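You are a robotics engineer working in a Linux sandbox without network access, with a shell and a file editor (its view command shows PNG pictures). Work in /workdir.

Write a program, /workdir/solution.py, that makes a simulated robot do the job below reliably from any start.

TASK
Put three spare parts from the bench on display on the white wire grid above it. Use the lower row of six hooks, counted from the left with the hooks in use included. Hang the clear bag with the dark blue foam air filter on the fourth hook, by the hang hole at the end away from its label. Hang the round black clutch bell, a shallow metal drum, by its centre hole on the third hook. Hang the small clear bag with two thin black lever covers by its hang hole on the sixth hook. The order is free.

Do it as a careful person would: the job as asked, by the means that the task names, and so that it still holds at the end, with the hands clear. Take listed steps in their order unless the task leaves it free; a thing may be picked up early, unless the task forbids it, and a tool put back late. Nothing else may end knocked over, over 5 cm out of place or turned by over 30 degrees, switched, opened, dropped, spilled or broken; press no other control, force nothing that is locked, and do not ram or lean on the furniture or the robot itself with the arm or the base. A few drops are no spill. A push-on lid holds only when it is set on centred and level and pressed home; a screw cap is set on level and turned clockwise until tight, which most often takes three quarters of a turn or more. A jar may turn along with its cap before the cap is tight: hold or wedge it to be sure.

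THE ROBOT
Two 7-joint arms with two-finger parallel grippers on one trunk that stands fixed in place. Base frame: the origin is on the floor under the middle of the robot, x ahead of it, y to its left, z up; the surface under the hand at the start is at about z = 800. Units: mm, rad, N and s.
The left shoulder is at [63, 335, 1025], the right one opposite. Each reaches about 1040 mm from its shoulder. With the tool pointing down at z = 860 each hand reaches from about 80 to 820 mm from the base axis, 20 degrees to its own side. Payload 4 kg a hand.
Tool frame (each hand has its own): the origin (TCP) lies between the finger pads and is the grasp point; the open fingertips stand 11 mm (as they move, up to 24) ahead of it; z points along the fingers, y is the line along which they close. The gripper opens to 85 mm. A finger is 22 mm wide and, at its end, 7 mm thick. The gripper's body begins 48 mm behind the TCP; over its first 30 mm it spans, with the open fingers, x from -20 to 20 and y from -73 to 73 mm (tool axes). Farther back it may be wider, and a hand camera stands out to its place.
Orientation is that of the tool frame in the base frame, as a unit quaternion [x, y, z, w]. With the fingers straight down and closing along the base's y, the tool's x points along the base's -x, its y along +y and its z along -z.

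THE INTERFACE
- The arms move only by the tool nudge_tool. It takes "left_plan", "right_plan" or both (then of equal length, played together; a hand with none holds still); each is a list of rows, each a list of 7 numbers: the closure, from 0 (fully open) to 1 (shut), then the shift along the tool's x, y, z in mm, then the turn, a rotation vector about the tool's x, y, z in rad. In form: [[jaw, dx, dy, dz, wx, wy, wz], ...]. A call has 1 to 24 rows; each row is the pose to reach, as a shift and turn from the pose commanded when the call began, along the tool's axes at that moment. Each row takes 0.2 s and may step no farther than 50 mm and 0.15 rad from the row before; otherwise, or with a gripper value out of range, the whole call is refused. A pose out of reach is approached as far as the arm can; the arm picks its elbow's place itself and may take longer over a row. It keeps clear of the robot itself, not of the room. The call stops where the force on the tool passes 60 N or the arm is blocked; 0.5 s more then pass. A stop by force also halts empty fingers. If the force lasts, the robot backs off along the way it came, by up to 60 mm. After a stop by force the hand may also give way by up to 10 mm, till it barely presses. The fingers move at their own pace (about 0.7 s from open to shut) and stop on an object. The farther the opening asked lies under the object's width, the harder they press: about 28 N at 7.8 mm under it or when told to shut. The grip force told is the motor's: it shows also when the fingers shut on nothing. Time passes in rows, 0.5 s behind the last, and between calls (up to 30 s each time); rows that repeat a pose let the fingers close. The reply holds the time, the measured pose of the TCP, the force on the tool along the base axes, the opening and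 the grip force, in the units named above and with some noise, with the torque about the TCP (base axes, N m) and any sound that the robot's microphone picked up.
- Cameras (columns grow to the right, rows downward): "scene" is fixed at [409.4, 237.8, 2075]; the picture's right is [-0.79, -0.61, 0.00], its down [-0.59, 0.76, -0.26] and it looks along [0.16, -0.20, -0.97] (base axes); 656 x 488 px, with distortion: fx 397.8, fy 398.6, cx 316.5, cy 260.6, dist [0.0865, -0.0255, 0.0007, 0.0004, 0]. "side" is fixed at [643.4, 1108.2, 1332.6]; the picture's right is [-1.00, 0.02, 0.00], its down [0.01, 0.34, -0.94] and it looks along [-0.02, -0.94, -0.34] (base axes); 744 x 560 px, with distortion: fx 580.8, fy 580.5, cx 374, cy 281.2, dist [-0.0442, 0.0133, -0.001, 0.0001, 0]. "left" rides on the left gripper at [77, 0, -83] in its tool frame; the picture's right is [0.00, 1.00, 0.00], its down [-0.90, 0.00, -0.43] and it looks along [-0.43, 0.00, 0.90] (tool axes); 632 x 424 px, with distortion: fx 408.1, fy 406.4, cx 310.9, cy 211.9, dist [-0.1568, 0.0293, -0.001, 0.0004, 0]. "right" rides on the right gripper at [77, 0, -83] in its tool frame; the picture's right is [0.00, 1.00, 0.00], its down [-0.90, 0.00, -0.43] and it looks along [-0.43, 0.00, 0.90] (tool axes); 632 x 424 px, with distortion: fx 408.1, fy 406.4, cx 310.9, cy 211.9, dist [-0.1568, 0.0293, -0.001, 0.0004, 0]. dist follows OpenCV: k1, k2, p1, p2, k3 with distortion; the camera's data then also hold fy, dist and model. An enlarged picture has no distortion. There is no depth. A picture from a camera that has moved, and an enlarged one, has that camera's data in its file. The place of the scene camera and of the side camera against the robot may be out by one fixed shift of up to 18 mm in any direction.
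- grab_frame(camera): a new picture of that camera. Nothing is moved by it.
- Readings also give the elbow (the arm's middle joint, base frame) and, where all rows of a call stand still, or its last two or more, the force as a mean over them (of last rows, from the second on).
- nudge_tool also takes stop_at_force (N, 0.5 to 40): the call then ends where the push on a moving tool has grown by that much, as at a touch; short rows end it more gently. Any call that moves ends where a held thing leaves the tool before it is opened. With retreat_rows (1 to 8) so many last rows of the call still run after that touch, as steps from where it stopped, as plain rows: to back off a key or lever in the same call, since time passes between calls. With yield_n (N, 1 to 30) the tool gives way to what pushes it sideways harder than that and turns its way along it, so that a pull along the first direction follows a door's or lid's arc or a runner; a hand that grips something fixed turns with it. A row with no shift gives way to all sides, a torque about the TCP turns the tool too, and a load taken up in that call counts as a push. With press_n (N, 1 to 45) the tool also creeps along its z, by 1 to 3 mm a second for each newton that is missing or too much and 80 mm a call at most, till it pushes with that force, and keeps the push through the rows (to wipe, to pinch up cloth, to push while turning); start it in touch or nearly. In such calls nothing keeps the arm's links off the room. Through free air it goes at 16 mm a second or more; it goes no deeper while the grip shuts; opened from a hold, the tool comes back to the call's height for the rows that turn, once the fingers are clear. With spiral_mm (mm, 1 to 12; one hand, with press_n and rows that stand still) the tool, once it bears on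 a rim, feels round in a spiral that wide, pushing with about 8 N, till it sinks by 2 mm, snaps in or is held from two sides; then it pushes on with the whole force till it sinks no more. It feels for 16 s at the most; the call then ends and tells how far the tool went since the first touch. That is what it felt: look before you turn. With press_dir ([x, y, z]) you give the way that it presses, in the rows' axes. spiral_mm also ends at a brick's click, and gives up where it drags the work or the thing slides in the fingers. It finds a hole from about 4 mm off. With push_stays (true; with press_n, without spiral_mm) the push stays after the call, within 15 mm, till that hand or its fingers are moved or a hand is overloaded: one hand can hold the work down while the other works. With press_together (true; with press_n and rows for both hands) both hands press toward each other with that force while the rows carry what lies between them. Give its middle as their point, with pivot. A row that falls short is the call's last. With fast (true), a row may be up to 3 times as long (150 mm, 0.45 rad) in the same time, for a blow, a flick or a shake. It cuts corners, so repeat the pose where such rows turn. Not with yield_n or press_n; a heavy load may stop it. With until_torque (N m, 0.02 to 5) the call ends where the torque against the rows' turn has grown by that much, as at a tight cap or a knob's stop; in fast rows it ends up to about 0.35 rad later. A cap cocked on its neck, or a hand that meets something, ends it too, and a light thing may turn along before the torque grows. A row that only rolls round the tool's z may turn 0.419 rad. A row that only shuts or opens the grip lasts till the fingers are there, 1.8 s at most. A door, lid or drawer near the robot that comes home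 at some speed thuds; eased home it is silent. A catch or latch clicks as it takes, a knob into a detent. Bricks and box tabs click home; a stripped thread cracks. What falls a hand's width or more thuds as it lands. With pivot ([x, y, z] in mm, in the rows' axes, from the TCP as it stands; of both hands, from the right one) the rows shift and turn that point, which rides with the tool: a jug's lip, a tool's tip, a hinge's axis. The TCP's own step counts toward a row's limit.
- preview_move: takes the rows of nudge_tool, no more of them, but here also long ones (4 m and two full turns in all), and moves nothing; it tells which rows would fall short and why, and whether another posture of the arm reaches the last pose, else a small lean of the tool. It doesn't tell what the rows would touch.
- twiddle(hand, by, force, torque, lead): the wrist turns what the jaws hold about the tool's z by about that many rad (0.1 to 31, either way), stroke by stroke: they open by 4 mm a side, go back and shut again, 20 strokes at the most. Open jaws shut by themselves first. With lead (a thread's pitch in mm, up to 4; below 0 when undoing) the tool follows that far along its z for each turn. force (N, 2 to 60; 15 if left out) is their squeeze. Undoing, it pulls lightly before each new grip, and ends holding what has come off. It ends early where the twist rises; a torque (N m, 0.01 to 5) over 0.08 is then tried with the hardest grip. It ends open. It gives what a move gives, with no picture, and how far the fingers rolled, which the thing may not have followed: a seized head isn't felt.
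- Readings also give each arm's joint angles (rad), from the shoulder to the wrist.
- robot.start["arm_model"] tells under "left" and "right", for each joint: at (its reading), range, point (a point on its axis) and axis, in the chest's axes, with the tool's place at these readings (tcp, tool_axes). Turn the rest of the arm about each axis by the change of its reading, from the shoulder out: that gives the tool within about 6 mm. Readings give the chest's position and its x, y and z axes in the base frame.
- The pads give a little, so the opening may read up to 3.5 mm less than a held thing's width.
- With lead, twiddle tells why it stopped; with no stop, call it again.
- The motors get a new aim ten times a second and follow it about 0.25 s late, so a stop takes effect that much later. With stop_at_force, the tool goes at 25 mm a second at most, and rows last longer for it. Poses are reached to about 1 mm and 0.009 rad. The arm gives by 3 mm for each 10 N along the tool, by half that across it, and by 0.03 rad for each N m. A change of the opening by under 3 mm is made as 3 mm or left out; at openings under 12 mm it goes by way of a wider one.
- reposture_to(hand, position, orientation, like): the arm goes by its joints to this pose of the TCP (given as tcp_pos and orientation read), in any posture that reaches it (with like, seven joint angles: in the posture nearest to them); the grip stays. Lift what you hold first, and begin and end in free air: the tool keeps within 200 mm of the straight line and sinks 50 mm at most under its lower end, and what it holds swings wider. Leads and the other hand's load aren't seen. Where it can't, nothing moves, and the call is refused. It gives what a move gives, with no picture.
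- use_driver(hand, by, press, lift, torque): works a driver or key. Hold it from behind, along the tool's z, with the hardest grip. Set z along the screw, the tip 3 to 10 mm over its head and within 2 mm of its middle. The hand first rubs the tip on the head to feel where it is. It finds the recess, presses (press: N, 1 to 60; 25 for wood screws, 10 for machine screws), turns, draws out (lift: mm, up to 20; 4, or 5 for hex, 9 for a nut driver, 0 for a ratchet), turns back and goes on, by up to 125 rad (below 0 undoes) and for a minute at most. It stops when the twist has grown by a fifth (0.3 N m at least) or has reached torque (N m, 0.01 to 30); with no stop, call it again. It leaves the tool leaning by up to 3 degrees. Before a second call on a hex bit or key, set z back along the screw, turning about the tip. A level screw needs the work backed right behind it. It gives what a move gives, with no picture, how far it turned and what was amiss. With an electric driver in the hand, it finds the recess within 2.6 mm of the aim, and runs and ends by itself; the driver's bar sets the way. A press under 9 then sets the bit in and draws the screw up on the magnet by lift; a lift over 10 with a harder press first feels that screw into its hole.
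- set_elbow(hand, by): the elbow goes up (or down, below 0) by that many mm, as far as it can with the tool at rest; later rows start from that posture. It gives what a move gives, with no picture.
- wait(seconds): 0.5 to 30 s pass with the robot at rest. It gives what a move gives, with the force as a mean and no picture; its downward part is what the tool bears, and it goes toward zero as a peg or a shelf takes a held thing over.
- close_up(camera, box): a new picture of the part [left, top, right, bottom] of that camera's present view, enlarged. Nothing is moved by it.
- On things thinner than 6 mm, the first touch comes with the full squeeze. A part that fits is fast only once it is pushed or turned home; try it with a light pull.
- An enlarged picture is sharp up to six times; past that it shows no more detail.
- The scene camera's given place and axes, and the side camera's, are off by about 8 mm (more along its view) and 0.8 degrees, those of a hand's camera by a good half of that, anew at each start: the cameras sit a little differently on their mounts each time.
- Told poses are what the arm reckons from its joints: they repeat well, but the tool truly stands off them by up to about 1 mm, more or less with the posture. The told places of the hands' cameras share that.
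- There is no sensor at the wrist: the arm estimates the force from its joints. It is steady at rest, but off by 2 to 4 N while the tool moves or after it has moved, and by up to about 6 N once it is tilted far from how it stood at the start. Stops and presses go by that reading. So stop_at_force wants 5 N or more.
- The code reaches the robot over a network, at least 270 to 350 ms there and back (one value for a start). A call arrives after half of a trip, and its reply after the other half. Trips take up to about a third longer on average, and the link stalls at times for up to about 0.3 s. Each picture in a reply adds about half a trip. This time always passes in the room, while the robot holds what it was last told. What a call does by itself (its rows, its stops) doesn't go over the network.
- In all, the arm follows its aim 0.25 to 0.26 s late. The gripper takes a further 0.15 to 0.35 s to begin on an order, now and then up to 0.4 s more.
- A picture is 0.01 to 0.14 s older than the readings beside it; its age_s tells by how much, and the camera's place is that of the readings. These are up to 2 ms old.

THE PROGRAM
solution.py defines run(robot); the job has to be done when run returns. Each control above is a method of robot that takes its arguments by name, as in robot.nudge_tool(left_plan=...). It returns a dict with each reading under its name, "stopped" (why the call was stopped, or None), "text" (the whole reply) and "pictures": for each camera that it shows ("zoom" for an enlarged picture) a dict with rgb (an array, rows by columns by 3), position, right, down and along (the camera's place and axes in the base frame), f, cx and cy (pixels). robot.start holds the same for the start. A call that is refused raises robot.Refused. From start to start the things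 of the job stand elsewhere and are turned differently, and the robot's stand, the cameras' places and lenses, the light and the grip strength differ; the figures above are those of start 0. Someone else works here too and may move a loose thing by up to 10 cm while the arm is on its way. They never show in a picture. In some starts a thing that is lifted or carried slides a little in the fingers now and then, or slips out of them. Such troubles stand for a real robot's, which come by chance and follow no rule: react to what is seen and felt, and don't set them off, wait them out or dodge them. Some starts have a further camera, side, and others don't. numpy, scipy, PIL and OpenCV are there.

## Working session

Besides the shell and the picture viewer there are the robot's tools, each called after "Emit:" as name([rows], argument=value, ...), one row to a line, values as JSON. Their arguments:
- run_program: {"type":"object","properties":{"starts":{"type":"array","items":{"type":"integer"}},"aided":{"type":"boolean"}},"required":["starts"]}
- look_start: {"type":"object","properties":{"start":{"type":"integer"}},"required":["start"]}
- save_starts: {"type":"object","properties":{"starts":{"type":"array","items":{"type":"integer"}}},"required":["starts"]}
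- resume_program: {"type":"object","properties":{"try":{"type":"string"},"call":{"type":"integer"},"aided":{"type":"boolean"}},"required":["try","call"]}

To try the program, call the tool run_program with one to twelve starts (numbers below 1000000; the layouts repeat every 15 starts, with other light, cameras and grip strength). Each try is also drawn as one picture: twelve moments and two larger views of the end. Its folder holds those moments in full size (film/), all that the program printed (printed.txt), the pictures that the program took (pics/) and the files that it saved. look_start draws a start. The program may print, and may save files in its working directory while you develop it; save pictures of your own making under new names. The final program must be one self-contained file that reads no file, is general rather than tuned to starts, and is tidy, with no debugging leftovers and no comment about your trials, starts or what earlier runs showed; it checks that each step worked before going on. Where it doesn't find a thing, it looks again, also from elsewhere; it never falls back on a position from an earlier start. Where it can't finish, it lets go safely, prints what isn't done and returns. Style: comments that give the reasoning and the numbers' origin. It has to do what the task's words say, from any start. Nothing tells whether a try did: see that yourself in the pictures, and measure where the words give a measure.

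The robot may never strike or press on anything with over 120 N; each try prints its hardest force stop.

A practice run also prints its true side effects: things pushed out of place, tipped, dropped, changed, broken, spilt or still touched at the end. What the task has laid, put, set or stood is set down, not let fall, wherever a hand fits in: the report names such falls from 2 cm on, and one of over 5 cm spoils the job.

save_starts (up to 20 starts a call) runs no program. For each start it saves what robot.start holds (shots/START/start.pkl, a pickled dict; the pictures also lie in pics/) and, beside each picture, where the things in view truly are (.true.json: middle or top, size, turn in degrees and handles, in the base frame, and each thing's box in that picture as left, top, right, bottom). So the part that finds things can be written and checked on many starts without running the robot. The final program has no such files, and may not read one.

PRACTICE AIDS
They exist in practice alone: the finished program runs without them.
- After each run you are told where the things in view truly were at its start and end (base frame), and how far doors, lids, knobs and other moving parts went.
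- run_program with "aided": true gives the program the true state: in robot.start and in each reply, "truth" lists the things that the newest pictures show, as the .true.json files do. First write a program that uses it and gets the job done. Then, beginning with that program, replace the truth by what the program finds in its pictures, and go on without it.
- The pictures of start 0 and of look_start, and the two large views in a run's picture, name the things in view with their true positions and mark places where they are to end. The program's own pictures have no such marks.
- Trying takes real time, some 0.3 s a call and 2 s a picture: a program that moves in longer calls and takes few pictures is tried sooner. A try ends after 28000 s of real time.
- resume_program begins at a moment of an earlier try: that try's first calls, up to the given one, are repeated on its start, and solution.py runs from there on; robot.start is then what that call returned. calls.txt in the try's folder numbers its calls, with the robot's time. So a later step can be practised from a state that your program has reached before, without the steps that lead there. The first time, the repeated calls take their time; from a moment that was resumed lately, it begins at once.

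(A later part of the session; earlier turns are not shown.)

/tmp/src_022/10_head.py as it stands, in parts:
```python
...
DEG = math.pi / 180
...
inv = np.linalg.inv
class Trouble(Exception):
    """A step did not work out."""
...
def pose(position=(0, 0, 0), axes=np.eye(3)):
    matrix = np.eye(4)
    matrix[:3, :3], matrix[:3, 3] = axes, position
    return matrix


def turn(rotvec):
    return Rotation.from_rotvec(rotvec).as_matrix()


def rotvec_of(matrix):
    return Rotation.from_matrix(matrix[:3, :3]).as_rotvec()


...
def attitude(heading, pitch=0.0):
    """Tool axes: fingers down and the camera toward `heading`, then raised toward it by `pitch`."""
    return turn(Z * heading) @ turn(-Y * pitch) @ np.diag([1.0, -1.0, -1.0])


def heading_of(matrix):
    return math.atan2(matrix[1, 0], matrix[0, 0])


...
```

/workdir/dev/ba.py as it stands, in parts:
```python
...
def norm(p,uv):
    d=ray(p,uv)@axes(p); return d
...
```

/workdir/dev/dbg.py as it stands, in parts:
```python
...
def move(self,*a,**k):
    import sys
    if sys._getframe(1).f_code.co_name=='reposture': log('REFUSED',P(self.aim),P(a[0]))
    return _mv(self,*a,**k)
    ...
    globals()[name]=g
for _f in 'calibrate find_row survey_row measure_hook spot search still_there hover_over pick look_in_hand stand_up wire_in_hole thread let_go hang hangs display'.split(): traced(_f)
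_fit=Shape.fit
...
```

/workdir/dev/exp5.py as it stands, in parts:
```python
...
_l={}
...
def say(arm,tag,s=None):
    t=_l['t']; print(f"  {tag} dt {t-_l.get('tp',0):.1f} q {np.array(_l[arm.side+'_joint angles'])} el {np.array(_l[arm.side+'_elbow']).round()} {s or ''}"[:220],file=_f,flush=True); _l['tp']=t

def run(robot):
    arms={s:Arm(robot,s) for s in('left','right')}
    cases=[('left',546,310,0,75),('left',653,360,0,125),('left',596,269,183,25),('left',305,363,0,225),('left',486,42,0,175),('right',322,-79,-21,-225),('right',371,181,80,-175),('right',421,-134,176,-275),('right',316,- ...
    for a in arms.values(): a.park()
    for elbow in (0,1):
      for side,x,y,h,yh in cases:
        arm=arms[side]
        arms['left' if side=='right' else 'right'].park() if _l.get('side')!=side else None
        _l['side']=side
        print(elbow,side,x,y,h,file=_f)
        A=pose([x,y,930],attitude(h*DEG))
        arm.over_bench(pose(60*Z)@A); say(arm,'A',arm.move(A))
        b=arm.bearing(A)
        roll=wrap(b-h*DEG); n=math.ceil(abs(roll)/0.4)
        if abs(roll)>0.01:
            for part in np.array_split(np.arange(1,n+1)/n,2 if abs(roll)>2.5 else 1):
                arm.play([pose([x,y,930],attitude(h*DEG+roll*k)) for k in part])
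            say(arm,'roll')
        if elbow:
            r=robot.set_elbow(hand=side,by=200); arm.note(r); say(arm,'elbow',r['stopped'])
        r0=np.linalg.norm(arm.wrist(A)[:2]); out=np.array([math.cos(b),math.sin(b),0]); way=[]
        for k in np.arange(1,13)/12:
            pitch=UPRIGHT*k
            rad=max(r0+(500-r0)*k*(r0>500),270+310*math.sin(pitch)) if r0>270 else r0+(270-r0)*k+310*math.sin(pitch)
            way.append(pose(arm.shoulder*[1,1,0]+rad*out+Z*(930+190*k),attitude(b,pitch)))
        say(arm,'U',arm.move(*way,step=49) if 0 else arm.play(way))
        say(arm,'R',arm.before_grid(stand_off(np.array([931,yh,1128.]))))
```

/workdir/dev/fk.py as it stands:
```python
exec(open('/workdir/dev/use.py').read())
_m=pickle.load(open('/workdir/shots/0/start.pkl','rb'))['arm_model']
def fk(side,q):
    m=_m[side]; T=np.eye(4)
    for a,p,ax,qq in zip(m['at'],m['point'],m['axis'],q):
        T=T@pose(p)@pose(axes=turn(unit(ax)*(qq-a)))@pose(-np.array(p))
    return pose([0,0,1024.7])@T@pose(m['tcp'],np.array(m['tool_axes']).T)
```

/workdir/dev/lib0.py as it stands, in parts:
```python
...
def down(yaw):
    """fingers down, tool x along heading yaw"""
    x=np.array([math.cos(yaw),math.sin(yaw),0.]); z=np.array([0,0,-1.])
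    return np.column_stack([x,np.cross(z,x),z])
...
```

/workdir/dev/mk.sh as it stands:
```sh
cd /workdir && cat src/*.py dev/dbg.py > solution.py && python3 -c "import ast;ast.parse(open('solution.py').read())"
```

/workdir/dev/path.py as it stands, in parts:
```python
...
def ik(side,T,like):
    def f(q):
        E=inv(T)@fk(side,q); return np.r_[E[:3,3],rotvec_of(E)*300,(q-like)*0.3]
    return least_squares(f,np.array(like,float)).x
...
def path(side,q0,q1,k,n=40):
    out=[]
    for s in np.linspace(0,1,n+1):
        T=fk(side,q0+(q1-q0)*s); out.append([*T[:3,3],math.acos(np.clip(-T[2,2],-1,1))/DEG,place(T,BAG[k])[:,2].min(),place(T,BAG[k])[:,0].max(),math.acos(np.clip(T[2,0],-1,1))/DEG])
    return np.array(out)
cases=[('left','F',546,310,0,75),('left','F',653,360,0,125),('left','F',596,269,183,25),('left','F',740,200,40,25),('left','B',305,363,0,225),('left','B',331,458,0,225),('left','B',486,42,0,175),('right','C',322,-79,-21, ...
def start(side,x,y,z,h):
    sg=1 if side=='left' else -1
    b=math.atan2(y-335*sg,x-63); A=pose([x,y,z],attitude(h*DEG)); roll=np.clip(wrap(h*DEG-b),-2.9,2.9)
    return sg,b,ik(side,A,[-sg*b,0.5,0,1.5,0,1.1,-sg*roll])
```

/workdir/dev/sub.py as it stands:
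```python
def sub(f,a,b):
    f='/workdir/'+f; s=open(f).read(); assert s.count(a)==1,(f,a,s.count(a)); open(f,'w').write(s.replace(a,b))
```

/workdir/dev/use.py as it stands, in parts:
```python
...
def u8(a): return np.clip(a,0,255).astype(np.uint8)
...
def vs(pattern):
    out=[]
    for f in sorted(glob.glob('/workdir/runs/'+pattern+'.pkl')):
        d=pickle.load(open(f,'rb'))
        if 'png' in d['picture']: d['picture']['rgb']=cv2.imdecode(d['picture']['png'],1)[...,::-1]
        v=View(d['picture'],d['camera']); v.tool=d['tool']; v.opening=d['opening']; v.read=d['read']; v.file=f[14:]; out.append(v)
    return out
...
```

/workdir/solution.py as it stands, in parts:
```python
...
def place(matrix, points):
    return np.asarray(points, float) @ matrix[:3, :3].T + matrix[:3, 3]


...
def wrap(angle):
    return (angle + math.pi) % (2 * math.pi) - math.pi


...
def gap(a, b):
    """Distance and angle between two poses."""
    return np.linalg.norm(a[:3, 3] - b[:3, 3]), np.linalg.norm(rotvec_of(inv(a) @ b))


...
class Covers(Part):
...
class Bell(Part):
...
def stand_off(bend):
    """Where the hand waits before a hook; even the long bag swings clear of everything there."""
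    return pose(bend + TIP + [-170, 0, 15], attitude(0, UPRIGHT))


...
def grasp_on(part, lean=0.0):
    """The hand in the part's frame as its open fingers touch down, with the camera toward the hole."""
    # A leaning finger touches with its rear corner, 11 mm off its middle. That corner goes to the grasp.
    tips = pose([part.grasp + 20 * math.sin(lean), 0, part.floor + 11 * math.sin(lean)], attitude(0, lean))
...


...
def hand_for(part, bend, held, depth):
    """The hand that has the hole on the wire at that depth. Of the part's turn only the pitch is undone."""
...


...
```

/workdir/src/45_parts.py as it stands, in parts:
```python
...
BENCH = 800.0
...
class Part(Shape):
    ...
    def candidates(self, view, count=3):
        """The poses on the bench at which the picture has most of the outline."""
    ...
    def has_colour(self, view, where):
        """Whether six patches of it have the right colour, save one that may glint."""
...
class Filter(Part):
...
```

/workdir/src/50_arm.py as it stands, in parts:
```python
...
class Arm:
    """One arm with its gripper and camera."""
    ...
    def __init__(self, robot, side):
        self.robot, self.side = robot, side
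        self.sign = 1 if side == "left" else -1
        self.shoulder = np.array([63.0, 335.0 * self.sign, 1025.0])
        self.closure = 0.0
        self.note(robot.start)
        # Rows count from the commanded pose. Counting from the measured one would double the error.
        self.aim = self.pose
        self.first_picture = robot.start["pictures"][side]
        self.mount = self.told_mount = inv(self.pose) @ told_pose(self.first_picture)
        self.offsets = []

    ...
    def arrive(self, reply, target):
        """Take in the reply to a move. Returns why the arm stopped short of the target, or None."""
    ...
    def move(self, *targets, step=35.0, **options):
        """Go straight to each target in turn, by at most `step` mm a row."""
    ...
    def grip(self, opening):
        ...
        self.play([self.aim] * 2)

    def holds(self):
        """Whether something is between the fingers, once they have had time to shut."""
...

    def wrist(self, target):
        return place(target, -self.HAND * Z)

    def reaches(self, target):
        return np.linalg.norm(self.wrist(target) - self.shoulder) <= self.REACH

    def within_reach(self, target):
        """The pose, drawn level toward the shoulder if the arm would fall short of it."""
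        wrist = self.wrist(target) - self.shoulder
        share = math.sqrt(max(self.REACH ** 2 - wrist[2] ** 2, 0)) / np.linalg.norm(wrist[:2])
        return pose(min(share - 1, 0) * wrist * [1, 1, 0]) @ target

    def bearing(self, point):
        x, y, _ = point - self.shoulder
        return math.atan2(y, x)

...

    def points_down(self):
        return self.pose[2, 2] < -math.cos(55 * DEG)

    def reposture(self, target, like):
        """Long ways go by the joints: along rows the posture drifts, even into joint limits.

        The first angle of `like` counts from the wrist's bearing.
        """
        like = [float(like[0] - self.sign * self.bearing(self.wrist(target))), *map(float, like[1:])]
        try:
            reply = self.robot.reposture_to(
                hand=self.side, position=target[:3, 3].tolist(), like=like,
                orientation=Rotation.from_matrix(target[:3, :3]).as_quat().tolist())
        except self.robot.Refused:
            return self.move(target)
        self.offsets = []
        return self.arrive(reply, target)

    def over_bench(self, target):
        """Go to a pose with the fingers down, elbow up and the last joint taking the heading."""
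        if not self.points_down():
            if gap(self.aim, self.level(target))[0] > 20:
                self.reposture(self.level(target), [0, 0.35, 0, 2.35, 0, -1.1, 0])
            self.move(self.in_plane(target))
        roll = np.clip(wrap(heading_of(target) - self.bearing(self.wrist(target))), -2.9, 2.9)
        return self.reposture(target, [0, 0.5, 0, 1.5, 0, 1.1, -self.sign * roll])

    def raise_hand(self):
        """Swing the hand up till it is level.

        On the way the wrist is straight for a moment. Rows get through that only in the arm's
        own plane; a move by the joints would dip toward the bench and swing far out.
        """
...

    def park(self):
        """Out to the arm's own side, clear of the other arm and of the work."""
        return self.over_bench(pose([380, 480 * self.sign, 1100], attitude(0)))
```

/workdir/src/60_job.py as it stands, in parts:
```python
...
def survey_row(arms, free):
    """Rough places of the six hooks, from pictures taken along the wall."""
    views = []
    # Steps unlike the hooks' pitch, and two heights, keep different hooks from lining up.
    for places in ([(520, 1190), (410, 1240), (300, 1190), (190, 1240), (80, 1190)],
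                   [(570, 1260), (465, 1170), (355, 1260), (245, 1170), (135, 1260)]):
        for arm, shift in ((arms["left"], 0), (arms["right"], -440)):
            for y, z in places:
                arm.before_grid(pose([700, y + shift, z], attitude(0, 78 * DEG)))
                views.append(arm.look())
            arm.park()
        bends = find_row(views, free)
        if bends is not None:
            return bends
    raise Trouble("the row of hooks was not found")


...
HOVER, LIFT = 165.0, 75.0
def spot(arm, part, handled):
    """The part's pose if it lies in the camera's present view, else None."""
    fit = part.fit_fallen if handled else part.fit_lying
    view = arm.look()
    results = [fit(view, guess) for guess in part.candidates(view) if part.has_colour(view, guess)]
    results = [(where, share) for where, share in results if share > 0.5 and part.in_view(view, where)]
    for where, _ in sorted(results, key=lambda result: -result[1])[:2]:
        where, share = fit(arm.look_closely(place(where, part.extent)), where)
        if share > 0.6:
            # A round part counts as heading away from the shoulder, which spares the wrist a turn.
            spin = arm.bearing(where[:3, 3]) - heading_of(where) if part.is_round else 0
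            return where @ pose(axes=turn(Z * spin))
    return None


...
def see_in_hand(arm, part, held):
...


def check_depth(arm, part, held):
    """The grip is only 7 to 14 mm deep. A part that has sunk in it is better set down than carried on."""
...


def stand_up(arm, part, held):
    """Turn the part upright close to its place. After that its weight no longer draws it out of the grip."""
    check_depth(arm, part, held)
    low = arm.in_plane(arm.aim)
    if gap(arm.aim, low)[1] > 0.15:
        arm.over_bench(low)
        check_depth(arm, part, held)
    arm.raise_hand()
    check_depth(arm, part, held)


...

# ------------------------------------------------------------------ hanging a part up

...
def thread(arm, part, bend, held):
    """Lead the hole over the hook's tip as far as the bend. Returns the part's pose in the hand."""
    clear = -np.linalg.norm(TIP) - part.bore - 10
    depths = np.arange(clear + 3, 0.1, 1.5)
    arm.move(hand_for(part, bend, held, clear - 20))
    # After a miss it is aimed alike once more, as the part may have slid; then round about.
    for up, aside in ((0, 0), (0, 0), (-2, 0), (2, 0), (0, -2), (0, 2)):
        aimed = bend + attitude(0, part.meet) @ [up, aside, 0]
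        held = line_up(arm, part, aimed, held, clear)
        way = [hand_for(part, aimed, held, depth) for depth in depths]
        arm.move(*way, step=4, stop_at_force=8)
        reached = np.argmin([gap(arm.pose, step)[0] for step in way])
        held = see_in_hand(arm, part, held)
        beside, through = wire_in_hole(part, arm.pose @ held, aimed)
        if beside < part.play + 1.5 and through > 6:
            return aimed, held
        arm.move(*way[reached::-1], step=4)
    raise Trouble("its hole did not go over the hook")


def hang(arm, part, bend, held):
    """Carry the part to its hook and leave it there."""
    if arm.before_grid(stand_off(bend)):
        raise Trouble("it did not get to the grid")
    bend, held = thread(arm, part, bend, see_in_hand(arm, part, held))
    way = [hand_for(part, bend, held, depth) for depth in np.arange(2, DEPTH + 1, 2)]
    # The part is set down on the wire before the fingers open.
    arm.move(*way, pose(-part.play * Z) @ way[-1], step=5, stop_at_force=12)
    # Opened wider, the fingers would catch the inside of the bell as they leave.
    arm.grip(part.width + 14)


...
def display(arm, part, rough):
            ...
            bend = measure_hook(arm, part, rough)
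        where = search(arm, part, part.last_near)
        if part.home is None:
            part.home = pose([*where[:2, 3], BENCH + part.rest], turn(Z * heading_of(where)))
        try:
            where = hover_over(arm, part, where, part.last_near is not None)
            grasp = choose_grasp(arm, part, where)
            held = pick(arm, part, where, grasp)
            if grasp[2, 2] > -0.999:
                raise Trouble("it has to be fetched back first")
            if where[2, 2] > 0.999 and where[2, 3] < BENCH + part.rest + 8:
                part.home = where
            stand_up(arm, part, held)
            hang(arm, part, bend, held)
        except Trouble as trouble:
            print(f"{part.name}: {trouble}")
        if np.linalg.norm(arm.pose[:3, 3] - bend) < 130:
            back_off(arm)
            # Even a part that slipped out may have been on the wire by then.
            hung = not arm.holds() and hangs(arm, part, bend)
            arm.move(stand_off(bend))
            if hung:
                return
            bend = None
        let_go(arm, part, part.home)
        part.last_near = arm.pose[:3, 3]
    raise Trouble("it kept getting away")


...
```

```bash
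cd /workdir; awk '/left the tool/{n++} n==2' runs/025_start3/log.txt | grep -E "pic v|fit |= spot" | head -40 | cut -c1-150
```

```text
   pic v043_Filter_spot
  = spot None TRUE [845.0, 207.0, 828.0] yaw 1.0 tilt 12 cpu 0.2
   pic v044_Filter_spot
  = spot None TRUE [845.0, 207.0, 828.0] yaw 1.0 tilt 12 cpu 0.2
   pic v045_Filter_spot
  = spot None TRUE [845.0, 207.0, 828.0] yaw 1.0 tilt 12 cpu 0.2
   pic v046_Filter_spot
  = spot None TRUE [845.0, 207.0, 828.0] yaw 1.0 tilt 12 cpu 0.2
   pic v047_Filter_spot
  = spot None TRUE [845.0, 207.0, 828.0] yaw 1.0 tilt 12 cpu 0.2
   pic v048_Filter_spot
  = spot None TRUE [845.0, 207.0, 828.0] yaw 1.0 tilt 12 cpu 0.2
   pic v049_Filter_spot
  = spot None TRUE [845.0, 207.0, 828.0] yaw 1.0 tilt 12 cpu 0.2
   pic v050_Filter_spot
  = spot None TRUE [845.0, 207.0, 828.0] yaw 1.0 tilt 12 cpu 0.2
   pic v051_Filter_spot
  = spot None TRUE [845.0, 207.0, 828.0] yaw 1.0 tilt 12 cpu 0.2
   pic v052_Filter_spot
  = spot None TRUE [845.0, 207.0, 828.0] yaw 1.0 tilt 12 cpu 0.2
   pic v053_Filter_spot
  = spot None TRUE [845.0, 207.0, 828.0] yaw 1.0 tilt 12 cpu 0.2
   pic v054_Filter_spot
  = spot None TRUE [845.0, 207.0, 828.0] yaw 1.0 tilt 12 cpu 0.2
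   pic v055_Filter_spot
  = spot None TRUE [845.0, 207.0, 828.0] yaw 1.0 tilt 12 cpu 0.2
  pic v056_Bell_measure_hook
  pic v057_Bell_measure_hook
  pic v058_Bell_measure_hook
  pic v059_Bell_measure_hook
  pic v060_Bell_measure_hook
  pic v061_Bell_measure_hook
  fit Hook [ 930.3  174.4 1127.8][-0.1 -0.  -0.1] share 0.98 moved [-0.2 -0.1  0.3][-0.1 -0.  -0.1]
   pic v062_Bell_spot
   fit Bell [320.  358.5 808.6][-0.8  1.9  3. ] share 0.92 moved [-3.6  0.5 -3.4][-0.8  1.9  0. ]
  = spot None TRUE [305.0, 363.0, 812.0] yaw 253.0 tilt 0 cpu 0.1
   pic v063_Bell_spot
   fit Bell [303.5 363.8 807. ][-0.3 -0.1  1.5] share 1.00 moved [-0.3  0.2 -5. ][-0.3 -0.1  0. ]
   pic v064_Bell_spot
   fit Bell [305.5 362.  813.9][-0.  -0.2  1.5] share 1.00 moved [ 3.5 -1.9  6.9][ 0.3 -0.1 -0. ]
```

```bash
cd /workdir; cat > /tmp/v2.py <<'E'
exec(open('/workdir/dev/use.py').read())
V=vs('025_start3/v04[3-8]*'); p=Filter(); ims=[]
for v in V:
    c=p.candidates(v); im=u8(v.rgb).copy()
    print(v.file,[(w[:2,3].round(),round(heading_of(w)/DEG),p.has_colour(v,w)) for w in c])
    ims.append(im)
cv2.imwrite('/tmp/a.png',np.vstack([np.hstack(ims[:2]),np.hstack(ims[2:4])])[...,::-1])
E
python3 /tmp/v2.py
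```

```text
025_start3/v043_Filter_spot.pkl [(array([811., 465.]), 88, np.False_), (array([606., -95.]), 12, np.False_), (array([793., -83.]), 88, np.False_)]
025_start3/v044_Filter_spot.pkl [(array([585., 412.]), 4, np.False_), (array([470.,  85.]), 4, np.False_)]
025_start3/v045_Filter_spot.pkl [(array([813., 463.]), 88, np.False_), (array([878., 458.]), 88, np.False_), (array([768., -52.]), 0, np.False_)]
025_start3/v046_Filter_spot.pkl [(array([606., -94.]), 12, np.False_)]
025_start3/v047_Filter_spot.pkl [(array([791., -86.]), 88, np.False_)]
025_start3/v048_Filter_spot.pkl [(array([607., -90.]), 12, np.False_)]
```

View /tmp/a.png

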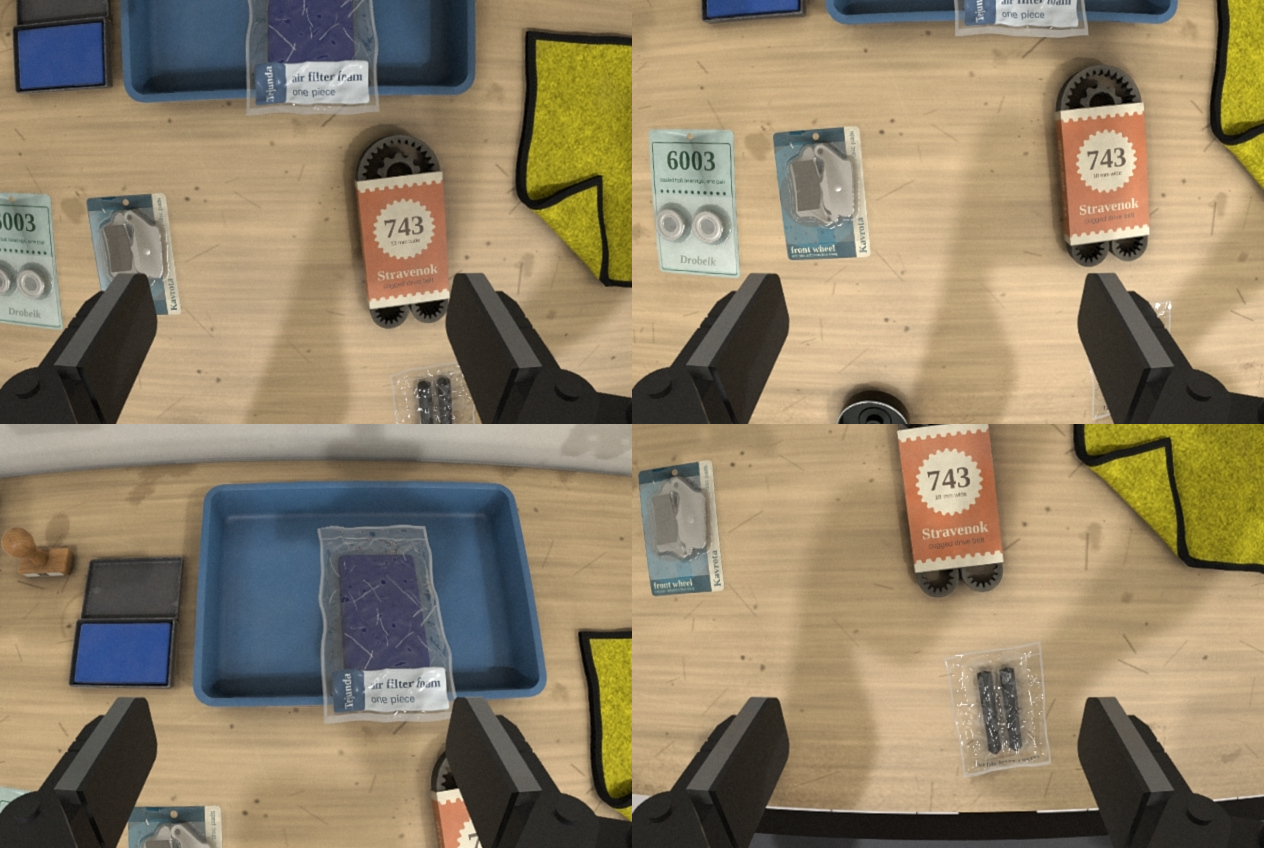

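```bash
cd /workdir; cat > /tmp/p2.py <<'E'
exec(open('/workdir/dev/path.py').read())
T=pose([570,310,930],attitude(0))
def ik3(side,T,like,q3):
    def f(q):
        E=inv(T)@fk(side,q); return np.r_[E[:3,3],rotvec_of(E)*300,(q[2]-q3)*100,(q-like)*0.01]
    return least_squares(f,np.array(like,float)).x
for q3 in(-0.8,-1.2,-1.5,-1.8):
    q=ik3('left',T,[-0.6,0.8,q3,1.6,0.7,1.4,0],q3); print(q3,q,'elbow',(np.array([63,335,1025])+420*np.array([math.sin(q[1])*math.cos(q[0]),-math.sin(q[1])*math.sin(q[0]),math.cos(q[1])])).round())
    for side,k,x,y,h,yh in cases[:3]+cases[4:-1]:
        sg,b,q0=start(side,x,y,900,h)
        q1=ik3(side,pose([570,310*sg,930],attitude(0)),q,q3)
        p=path(side,q0,q1,k)
        if q3==-1.5: print('   ',k,x,y,h,'dq',np.abs(q1-q0).max().round(1),'tilt',p[:,3].max().round(),'low',p[:,4].min().round(),'zmax',p[:,2].max().round(),'mid',p[20,:3].round())
E
python3 /tmp/p2.py
```

```text
-0.8 [-0.41  0.71 -0.8   1.43  0.52  1.22 -0.45] elbow [ 315.  444. 1343.]
-1.2 [-0.55  0.89 -1.2   1.43  0.83  1.38 -0.67] elbow [ 341.  505. 1290.]
-1.5 [-0.59  1.07 -1.5   1.43  1.07  1.58 -0.82] elbow [ 370.  540. 1226.]
    F 546 310 0 dq 1.5 tilt 13.0 low 829.0 zmax 930.0 mid [503. 277. 865.]
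    F 653 360 0 dq 1.5 tilt 14.0 low 822.0 zmax 930.0 mid [556. 309. 858.]
    F 596 269 183 dq 3.8 tilt 13.0 low 826.0 zmax 930.0 mid [527. 263. 863.]
    B 305 363 0 dq 1.5 tilt 15.0 low 853.0 zmax 930.0 mid [403. 323. 884.]
    B 331 458 0 dq 1.5 tilt 14.0 low 850.0 zmax 930.0 mid [423. 373. 878.]
    B 486 42 0 dq 1.5 tilt 14.0 low 832.0 zmax 930.0 mid [484. 156. 863.]
    C 322 -79 -21 dq 1.5 tilt 14.0 low 828.0 zmax 930.0 mid [ 406. -145.  872.]
    C 371 181 80 dq 1.6 tilt 14.0 low 813.0 zmax 930.0 mid [477. -58. 858.]
    C 421 -134 176 dq 3.4 tilt 13.0 low 827.0 zmax 930.0 mid [ 447. -186.  869.]
    C 316 -174 259 dq 1.5 tilt 14.0 low 839.0 zmax 930.0 mid [ 400. -196.  878.]
    C 297 -284 77 dq 2.0 tilt 16.0 low 840.0 zmax 930.0 mid [ 395. -268.  885.]
-1.8 [-0.56  1.28 -1.8   1.43  1.3   1.83 -0.94] elbow [ 403.  549. 1147.]
```

```bash
cd /workdir; python3 - <<'E'
exec(open('dev/sub.py').read())
s=open('src/50_arm.py').read()
a=s.index('    def bearing'); b=s.index('    def park')
s=s[:a]+'''    def points_down(self):
        return self.pose[2, 2] < -math.cos(55 * DEG)

    def over_bench(self, target):
        """Go to a pose with the fingers down. Returns why the arm stopped short, or None.

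        This goes by the joints: along rows the posture drifts, even into joint limits. The elbow is
        kept 50 degrees out, so that the wrist stays bent when the hand is raised toward the wall.
        """
        if not self.points_down():
            self.move(self.turning_place)
        x, y, _ = self.wrist(target)
        bearing = self.sign * math.atan2(y, x)
        roll = np.clip(wrap(bearing - self.sign * heading_of(target) - 0.7), -2.9, 2.9)
        try:
            reply = self.robot.reposture_to(
                hand=self.side, position=target[:3, 3].tolist(),
                orientation=Rotation.from_matrix(target[:3, :3]).as_quat().tolist(),
                like=[-0.6 - bearing, 0.9, -1.2, 1.5, 0.85, 1.4, float(roll)])
        except self.robot.Refused:
            return self.move(target)
        self.offsets = []
        return self.arrive(reply, target)

    def before_grid(self, target):
        """Go to a pose that faces the wall. Setting out from one place, it always ends in the same posture."""
        stopped = None
        if self.points_down() and max(np.divide(gap(self.aim, self.turning_place), (1, 0.01))) > 1:
            stopped = self.over_bench(self.turning_place)
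        return stopped or self.move(target)

'''+s[b:]
s=s.replace('''    def wrist(self, target):
        return place(target, -self.HAND * Z)''','''    def wrist(self, target):
        """The wrist's place from the shoulder."""
        return place(target, -self.HAND * Z) - self.shoulder''')
s=s.replace("np.linalg.norm(self.wrist(target) - self.shoulder) <= self.REACH","np.linalg.norm(self.wrist(target)) <= self.REACH").replace("        wrist = self.wrist(target) - self.shoulder\n","        wrist = self.wrist(target)\n")
s=s.replace('''        self.closure = 0.0
''','''        # Where the hand begins to swing up: low, yet high enough for the long bag's end to clear the bench.
        self.turning_place = pose([580, 310 * self.sign, 930], attitude(0))
        self.closure = 0.0
''')
open('src/50_arm.py','w').write(s)
s=open('dev/exp5.py').read()
s=s[:s.index('def run(robot)')]+'''
def run(robot):
    arms={s:Arm(robot,s) for s in('left','right')}
    for a in arms.values(): say(a,'park',a.park())
    for arm,shift in((arms['left'],0),(arms['right'],-440)):
        for y,z in [(520, 1190), (410, 1240), (300, 1190), (190, 1240), (80, 1190)]:
            say(arm,f'survey{y}',arm.before_grid(pose([700, y + shift, z], attitude(0, 78 * DEG))))
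        say(arm,'park',arm.park())
    cases=[('left',Filter(),546,310,0,931,75),('left',Filter(),596,269,183,981,25),('left',Bell(),305,363,0,931,275),('left',Bell(),486,42,0,981,175),('right',Covers(),371,181,80,981,-175),('right',Covers(),421,-134,176,931,-275),('right',Covers(),297,-284,77,931,-225)]
    for side,part,x,y,h,xh,yh in cases:
        arm=arms[side]
        arms['left' if side=='right' else 'right'].park() if _l.get('side')!=side else None
        _l['side']=side
        print(side,x,y,h,file=_f)
        A=pose([x,y,900],attitude(h*DEG))
        arm.over_bench(pose(90*Z)@A); say(arm,'A',arm.move(A))
        say(arm,'T',arm.over_bench(arm.turning_place))
        held=inv(grasp_on(part)); bend=np.array([xh-60,yh,1128.])+[60,0,0]
        say(arm,'pre',arm.before_grid(hand_for(part,bend,held,-45)))
        say(arm,'bend',arm.move(hand_for(part,bend,held,0)@pose(-0*Z),step=10))
        say(arm,'S',arm.move(stand_off(bend)))
'''
open('dev/exp5.py','w').write(s)
E
cat src/*.py dev/exp5.py | sed 's/bend=np.array(\[xh-60,yh,1128.\])+\[60,0,0\]/bend=np.array([xh-(60 if xh>950 else 15),yh,1128.])/' > solution.py
```

```text
(no output)
```

Emit:
run_program(starts=[2])

```text
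start 2: the program ran to its end; ended at 244 s after 68 calls; force stops 0; side effects: none; picture: runs/026_start2/film.png
truly, at the start (base frame, mm): air filter pack middle [625.0, 360.0, 808.0], turned -90.0 degrees; fourth lower bench hook top [1030.0, 125.0, 1130.0], turned -90.0 degrees; clutch bell middle [401.0, 407.0, 812.0], turned -115.0 degrees; third lower bench hook top [1030.0, 275.0, 1130.0], turned -90.0 degrees; lever cover pack middle [371.0, 181.0, 808.0], turned -10.0 degrees; sixth lower bench hook top [1030.0, -175.0, 1130.0], turned -90.0 degrees
truly, at the end (base frame, mm): air filter pack middle [625.0, 360.0, 808.0], turned -90.0 degrees; fourth lower bench hook top [1030.0, 125.0, 1130.0], turned -90.0 degrees; clutch bell middle [401.0, 407.0, 812.0], turned -115.0 degrees; third lower bench hook top [1030.0, 275.0, 1130.0], turned -90.0 degrees; lever cover pack middle [371.0, 181.0, 808.0], turned -10.0 degrees; sixth lower bench hook top [1030.0, -175.0, 1130.0], turned -90.0 degrees; degreaser spray bottle trigger middle [1041.0, -255.0, 980.0], turned to -0.0 degrees (shut 0.0, open 20.0); hand grip pack middle [1040.0, -175.0, 1337.0], turned -90.0 degrees; 790 drive belt pack middle [1025.0, -25.0, 1048.0], turned -90.0 degrees; indicator bulb middle [700.0, -427.0, 832.0], turned 180.0 degrees; degreaser spray bottle middle [1010.0, -255.0, 912.0], turned 180.0 degrees; tester power switch middle [908.0, -392.0, 857.0], turned to -12.0 degrees (shut -12.0, open 12.0); cloth hook middle [888.0, -225.0, 802.0], turned -139.0 degrees; microfibre cloth middle [740.0, -61.0, 805.0], its own corners [[729.0, -16.0, 808.0], [585.0, -184.0, 811.0], [872.0, -206.0, 804.0], [880.0, 80.0, 804.0]], 91% lying open; indicator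 bulb middle [700.0, -462.0, 832.0], turned 180.0 degrees; front brake pad pack middle [636.0, 506.0, 805.0], turned -87.0 degrees
truly, parts that move: plugs drawer slides from 0 (shut) to 330 (open) mm: 0 at the start, 0 to 0 on the way, 0 at the end; sundries drawer slides from 0 (shut) to 330 (open) mm: 0 at the start, 0 to 0 on the way, 0 at the end; tester power switch turns from -12 (shut) to 12 (open) degrees: -12 at the start, -12 to -12 on the way, -12 at the end; test button slides from 0 (shut) to 4 (open) mm: -0 at the start, -0 to -0 on the way, -0 at the end; degreaser spray bottle trigger turns from 0 (shut) to 20 (open) degrees: -0 at the start, -0 to -0 on the way, -0 at the end; brakes drawer slides from 0 (shut) to 330 (open) mm: 0 at the start, 0 to 0 on the way, 0 at the end
```

```bash
cd /workdir; cat runs/026_start2/log.txt | cut -c1-150
```

```text
  park dt 9.7 q [-1.46  0.47 -1.55  1.55  0.47  1.59 -0.09] el [  69.  514. 1404.] 
  park dt 8.3 q [-1.46  0.46 -1.55  1.55  0.46  1.58 -0.08] el [  68. -512. 1404.] 
  survey520 dt 7.4 q [-0.94  0.36 -0.56  1.83  0.94 -0.44 -0.61] el [ 140.  449. 1420.] 
  survey410 dt 1.7 q [-0.65  0.18 -0.49  1.85  0.58 -0.26 -0.44] el [ 114.  379. 1439.] 
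  survey300 dt 1.8 q [ 0.18  0.2   0.11  2.   -0.18 -0.42  0.13] el [ 143.  320. 1437.] 
  survey190 dt 1.9 q [ 0.96  0.22  0.69  1.83 -0.95 -0.3   0.73] el [ 120.  257. 1435.] 
  survey80 dt 1.7 q [ 1.11  0.41  0.67  1.77 -1.19 -0.45  0.78] el [ 142.  178. 1409.] 
  park dt 17.0 q [-1.47  0.47 -1.56  1.55  0.46  1.58 -0.08] el [  67.  514. 1403.] 
  survey520 dt 7.1 q [ 0.5   0.71 -0.72  1.33  1.93  1.19 -1.81] el [ 303. -206. 1345.] 
  survey410 dt 1.6 q [ 0.22  0.5  -0.79  1.53  1.88  1.02 -1.8 ] el [ 254. -294. 1396.] 
  survey300 dt 1.7 q [-0.05  0.4  -0.76  1.84  2.11  0.84 -2.12] el [ 220. -345. 1414.] 
  survey190 dt 1.6 q [-0.38  0.22 -0.73  1.85  2.2   0.45 -2.16] el [ 138. -369. 1437.] 
  survey80 dt 2.4 q [-0.9   0.37 -1.04  1.97  2.74  0.47 -2.48] el [ 146. -451. 1419.] 
  park dt 15.6 q [-1.46  0.46 -1.54  1.55  0.46  1.58 -0.08] el [  69. -511. 1405.] 
left 546 310 0
  A dt 6.0 q [-0.57  0.87 -1.15  1.57  0.82  1.26 -0.71] el [ 321.  509. 1302.] 
  T dt 1.4 q [-0.52  0.89 -1.15  1.39  0.81  1.38 -0.64] el [ 335.  498. 1296.] 
  pre dt 4.0 q [ 0.1   0.92 -0.72  1.42  2.38  0.95 -2.1 ] el [ 390.  302. 1284.] 
  bend dt 2.6 q [ 0.12  1.   -0.69  1.26  2.4   0.87 -2.05] el [ 411.  294. 1255.] 
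  S dt 2.0 q [ 0.1   0.69 -0.79  1.76  2.39  1.19 -2.23] el [ 325.  310. 1351.] 
left 596 269 183
  A dt 15.2 q [-0.42  0.96 -1.15  1.36  0.87  1.36  2.36] el [ 368.  478. 1270.] 
  T dt 9.7 q [-0.52  0.88 -1.15  1.39  0.8   1.37 -0.63] el [ 334.  498. 1296.] 
  pre dt 4.2 q [ 0.23  0.95 -0.66  1.3   2.3   0.95 -2.04] el [ 393.  259. 1272.] 
  bend dt 2.6 q [ 0.24  1.04 -0.64  1.13  2.3   0.87 -1.98] el [ 412.  249. 1241.] 
  S dt 2.0 q [ 0.25  0.73 -0.72  1.64  2.32  1.2  -2.18] el [ 331.  269. 1341.] 
left 305 363 0
  A dt 8.8 q [-1.27  0.47 -1.48  2.29  0.62  0.9  -0.62] el [ 105.  511. 1402.] 
  T dt 3.3 q [-0.52  0.88 -1.15  1.39  0.8   1.37 -0.64] el [ 334.  498. 1297.] 
  pre dt 3.1 q [-0.36  0.73 -0.92  1.29  1.59  0.56 -1.19] el [ 317.  435. 1341.] 
  bend dt 1.9 q [-0.31  0.84 -0.91  1.16  1.62  0.56 -1.14] el [ 352.  432. 1310.] 
  S dt 2.3 q [-0.63  0.78 -1.22  2.    2.72  1.08 -2.17] el [ 290.  509. 1328.] 
left 486 42 0
  A dt 8.4 q [ 0.04  0.87 -1.07  1.46  0.78  1.27 -1.19] el [ 379.  325. 1299.] 
  T dt 3.4 q [-0.52  0.88 -1.15  1.39  0.8   1.37 -0.64] el [ 334.  498. 1297.] 
  pre dt 3.2 q [-0.12  0.77 -0.87  1.19  1.63  0.7  -1.27] el [ 346.  373. 1330.] 
  bend dt 2.6 q [-0.08  0.87 -0.84  1.05  1.62  0.68 -1.2 ] el [ 376.  363. 1300.] 
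  S dt 2.2 q [-0.28  0.73 -1.05  1.9   2.56  1.18 -2.2 ] el [ 323.  415. 1342.] 
right 371 181 80
  A dt 15.2 q [ 0.76  0.89 -0.59  1.09  0.47  1.29  0.09] el [ 298. -111. 1294.] 
  T dt 4.2 q [-0.52  0.88 -1.15  1.39  0.81  1.38 -0.64] el [ 335. -497. 1296.] 
  pre dt 3.5 q [-0.14  0.85 -0.8   1.57  2.51  0.88 -2.15] el [ 370. -382. 1305.] 
  bend dt 1.9 q [-0.12  0.94 -0.77  1.42  2.52  0.81 -2.11] el [ 394. -376. 1276.] 
  S dt 1.9 q [-0.2   0.66 -0.89  1.91  2.55  1.11 -2.31] el [ 306. -389. 1361.] 
right 421 -134 176
  A dt 13.4 q [-0.26  0.78 -1.25  1.82  0.81  1.17  1.8 ] el [ 340. -414. 1328.] 
  T dt 8.1 q [-0.51  0.88 -1.14  1.38  0.8   1.38 -0.63] el [ 335. -496. 1297.] 
  pre dt 3.5 q [-0.48  0.95 -1.08  1.67  2.66  0.87 -2.02] el [ 356. -496. 1274.] 
  bend dt 1.9 q [-0.43  1.03 -1.05  1.52  2.68  0.81 -1.98] el [ 382. -488. 1245.] 
  S dt 2.0 q [-0.63  0.78 -1.22  2.    2.71  1.08 -2.16] el [ 290. -510. 1328.] 
right 297 -284 77
  A dt 8.6 q [-0.92  0.74 -1.71  2.31  0.83  1.13  0.07] el [ 221. -560. 1339.] 
  T dt 3.4 q [-0.52  0.89 -1.15  1.39  0.81  1.37 -0.64] el [ 334. -498. 1296.] 
  pre dt 3.7 q [-0.3   0.87 -0.92  1.64  2.58  0.87 -2.12] el [ 362. -433. 1299.] 
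  bend dt 1.8 q [-0.27  0.96 -0.89  1.49  2.6   0.81 -2.08] el [ 387. -427. 1271.] 
  S dt 2.0 q [-0.41  0.68 -1.02  1.97  2.63  1.09 -2.29] el [ 295. -440. 1356.] 
```

```bash
cd /workdir; python3 - <<'E'
exec(open('dev/sub.py').read())
sub('src/50_arm.py','''        stopped = None
        if self.points_down() and max(np.divide(gap(self.aim, self.turning_place), (1, 0.01))) > 1:
            stopped = self.over_bench(self.turning_place)
        return stopped or self.move(target)
''','''        if self.points_down() and self.aim is not self.turning_place:
            self.over_bench(self.turning_place)
        self.offsets = []
        return self.move(target)
''')
s=open('src/60_job.py').read()
a=s.index('def stand_up'); b=s.index('# ------------------------------------------------------------------ hanging')
s=s[:a]+'''def carry(arm, part, held):
    """Take the part to the turning place flat and low, so that if it slips out it lands as it lay."""
    check_depth(arm, part, held)
    arm.over_bench(arm.turning_place)
    check_depth(arm, part, held)


def let_go(arm, part):
    """Free the hand after a setback. What it still holds is first set down at its home."""
    if arm.holds():
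        down = part.home @ grasp_on(part)
        height = np.clip(arm.pose[2, 3] - down[2, 3], LIFT, HOVER) if arm.points_down() else LIFT
        arm.over_bench(arm.within_reach(pose(height * Z) @ down))
        arm.move(pose(-12 * Z) @ down, step=8, stop_at_force=6)
    arm.grip(part.gape)
    if arm.pose[2, 3] < BENCH + HOVER:
        arm.move(pose(40 * Z) @ arm.aim, arm.within_reach(pose(40 * Z) @ arm.aim @ pose(-100 * Z)))
    arm.grip(85)


'''+s[b:]
open('src/60_job.py','w').write(s)
sub('src/60_job.py','''            if grasp[2, 2] > -0.999:
                raise''','''            if grasp[2, 2] > -0.999:
                # It will hang askew, and has to clear what lies on the way home.
                arm.move(arm.aim @ pose(-120 * Z), step=20)
                raise''')
sub('src/60_job.py',"            stand_up(arm, part, held)\n","            carry(arm, part, held)\n")
sub('src/60_job.py',"let_go(arm, part, part.home)","let_go(arm, part)")
sub('src/60_job.py','''    arm.move(hand_for(part, bend, held, clear - 20))
''','''    if arm.before_grid(hand_for(part, bend, held, clear - 15)):
        raise Trouble("it did not get to the grid")
    held = see_in_hand(arm, part, held)
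''')
sub('src/60_job.py','''    """Carry the part to its hook and leave it there."""
    if arm.before_grid(stand_off(bend)):
        raise Trouble("it did not get to the grid")
    bend, held = thread(arm, part, bend, see_in_hand(arm, part, held))
''','''    """Raise the part to its hook and leave it there."""
    bend, held = thread(arm, part, bend, held)
''')
sub('src/60_job.py','''    for places in ([(520, 1190), (410, 1240), (300, 1190), (190, 1240), (80, 1190)],
                   [(570, 1260), (465, 1170), (355, 1260), (245, 1170), (135, 1260)]):
        for arm, shift in ((arms["left"], 0), (arms["right"], -440)):
            for y, z in places:
                arm.before_grid(pose([700, y + shift, z], attitude(0, 78 * DEG)))
''','''    for places in ([(0, 1190), (110, 1240), (220, 1190), (330, 1240), (440, 1190)],
                   [(55, 1260), (165, 1170), (275, 1260), (385, 1170), (490, 1260)]):
        for arm in arms.values():
            for aside, z in places:
                arm.before_grid(pose([700, 80 + aside * arm.sign, z], attitude(0, 78 * DEG)))
''')
sub('src/60_job.py','''            spin = arm.bearing(where[:3, 3]) - heading_of(where) if part.is_round else 0
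''','''            x, y, _ = where[:3, 3] - arm.shoulder
            spin = math.atan2(y, x) - heading_of(where) if part.is_round else 0
''')
sub('src/60_job.py','''which spares the wrist a turn.''','''the way in which the hand can lean.''')
sub('dev/dbg.py',"look_in_hand stand_up","look_in_hand carry")
sub('dev/dbg.py',"=='reposture': log","=='over_bench' and self.points_down(): log")
E
cat > /tmp/p3.py <<'E'
exec(open('/workdir/dev/path.py').read())
def st(side,T):
    sg=1 if side=='left' else -1; w=place(T,-310*Z)-[63,335*sg,0]; b=sg*math.atan2(w[1],w[0])
    return ik(side,T,[-0.6-b,0.9,-1.2,1.5,0.85,1.4,np.clip(wrap(b-sg*heading_of(T)-0.7),-2.9,2.9)])
for side,k,x,y,h,yh in cases:
    sg=1 if side=='left' else -1
    q0=st(side,pose([x,y,900],attitude(h*DEG))); q1=st(side,pose([580,310*sg,930],attitude(0)))
    p=path(side,q0,q1,k)
    print('   ',k,x,y,h,'dq',np.abs(q1-q0).max().round(1),'tilt',p[:,3].max().round(),'low',p[:,4].min().round(),'zmax',p[:,2].max().round(),'mid',p[20,:3].round())
E
python3 /tmp/p3.py; grep -n "warm" src/*.py; cat dev/evalshare.py
```

```text
    F 546 310 0 dq 0.2 tilt 0.0 low 886.0 zmax 930.0 mid [564. 310. 915.]
    F 653 360 0 dq 0.3 tilt 0.0 low 886.0 zmax 930.0 mid [619. 333. 917.]
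    F 596 269 183 dq 3.0 tilt 0.0 low 886.0 zmax 930.0 mid [589. 290. 915.]
    F 740 200 40 dq 1.0 tilt 2.0 low 886.0 zmax 932.0 mid [685. 257. 926.]
    B 305 363 0 dq 0.9 tilt 3.0 low 884.0 zmax 933.0 mid [458. 340. 930.]
    B 331 458 0 dq 0.9 tilt 2.0 low 884.0 zmax 930.0 mid [474. 410. 924.]
    B 486 42 0 dq 0.6 tilt 0.0 low 884.0 zmax 930.0 mid [552. 169. 915.]
    C 322 -79 -21 dq 1.3 tilt 1.0 low 876.0 zmax 930.0 mid [ 473. -153.  919.]
    C 371 181 80 dq 1.1 tilt 0.0 low 876.0 zmax 930.0 mid [544. -45. 917.]
    C 421 -134 176 dq 2.4 tilt 0.0 low 876.0 zmax 930.0 mid [ 513. -205.  917.]
    C 316 -174 259 dq 2.5 tilt 2.0 low 876.0 zmax 931.0 mid [ 464. -204.  926.]
    C 297 -284 77 dq 0.9 tilt 3.0 low 876.0 zmax 933.0 mid [ 451. -275.  930.]
    C 740 -150 77 dq 1.6 tilt 2.0 low 876.0 zmax 934.0 mid [ 696. -234.  928.]
src/20_view.py:16:        self.warm = self.rgb[..., :2].mean(axis=2)
src/30_shapes.py:90:        return cv2.GaussianBlur(np.log(view.warm + 25), (0, 0), blur)
src/30_shapes.py:94:        return view.warm
src/45_parts.py:180:        return view.warm / (view.warm + 15)
exec(open('/workdir/dev/use.py').read())
import collections,re
rng=np.random.default_rng(0)
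R=collections.defaultdict(list); runs=sys.argv[1]
for p,key in((Filter(),'air'),(Covers(),'lever'),(Bell(),'clutch')):
  for kind in('still_there','spot','see_in_hand'):
    for v in vs(f'{runs}/v*_{type(p).__name__}_{kind}'):
        try: t=tr(v.read,key)
        except IndexError: continue
        g=tpose(t) if key!='clutch' else pose(t['centre'])
        if kind=='see_in_hand':
            if abs(v.opening-p.width)>4: continue
            g=v.tool@pose(place(inv(v.tool),t['centre'])*[1,0,1],attitude(0))
        elif not v.inside(v.project(g[:3,3]),40): continue
        k=kind+('' if 'dist' in v.picture else 'Z')
        for shift in(0,rng.uniform(12,90)):
            a=rng.uniform(0,6.28) if rng.random()<.5 and kind!='see_in_hand' else rng.choice([0,3.14])
            w=g@pose([shift*np.cos(a),shift*np.sin(a),0])
            if kind=='still_there':
                w=p.best_shift([v],w,twists(x=(-4,4,1),y=(-4,4,1)),1.5); w,s=p.fit([v],w,[2,2,2,0.02,0.02,0.03],(6,4,3))
            elif kind=='spot': w,s=p.fit_lying(v,w)
            else: w,s=p.fit_held(v,w)
            err=np.linalg.norm((w[:3,3]-g[:3,3])[:2 if kind!='see_in_hand' else 3])
            if shift and err<6: continue
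            R[key,k,'false' if shift else 'true'].append((s,v.file,err,shift))
H=Hook()
for d in sorted(glob.glob('/workdir/runs/'+runs)):
    bends=[np.array(x.split(),float) for x in re.findall(r'= measure_hook \[(.*?)\]',open(d+'/log.txt').read())]
    for b,n in zip(bends,('Filter','Bell','Covers')):
        V=vs(f'{d[14:]}/v*_{n}_measure_hook')[2:6]
        for sh in (0,rng.uniform(4,12)):
            w,s=H.fit(V,pose(b+sh*unit(rng.normal(size=3))),[2,2,2,.003,.003,.005],(8,6,5)); err=np.linalg.norm(w[:3,3]-b)
            if sh and err<2: continue
            R['hook','','false' if sh else 'true'].append((s,V[0].file,err,sh))
for k in sorted(R):
    r=sorted(R[k],reverse=k[2]=='false')
    print(k,len(r),'median %.2f'%r[len(r)//2][0],' '.join(f"{x[0]:.2f}({x[1].split('_start')[1][:7]} e{x[2]:.0f})" for x in r[:3]))
```

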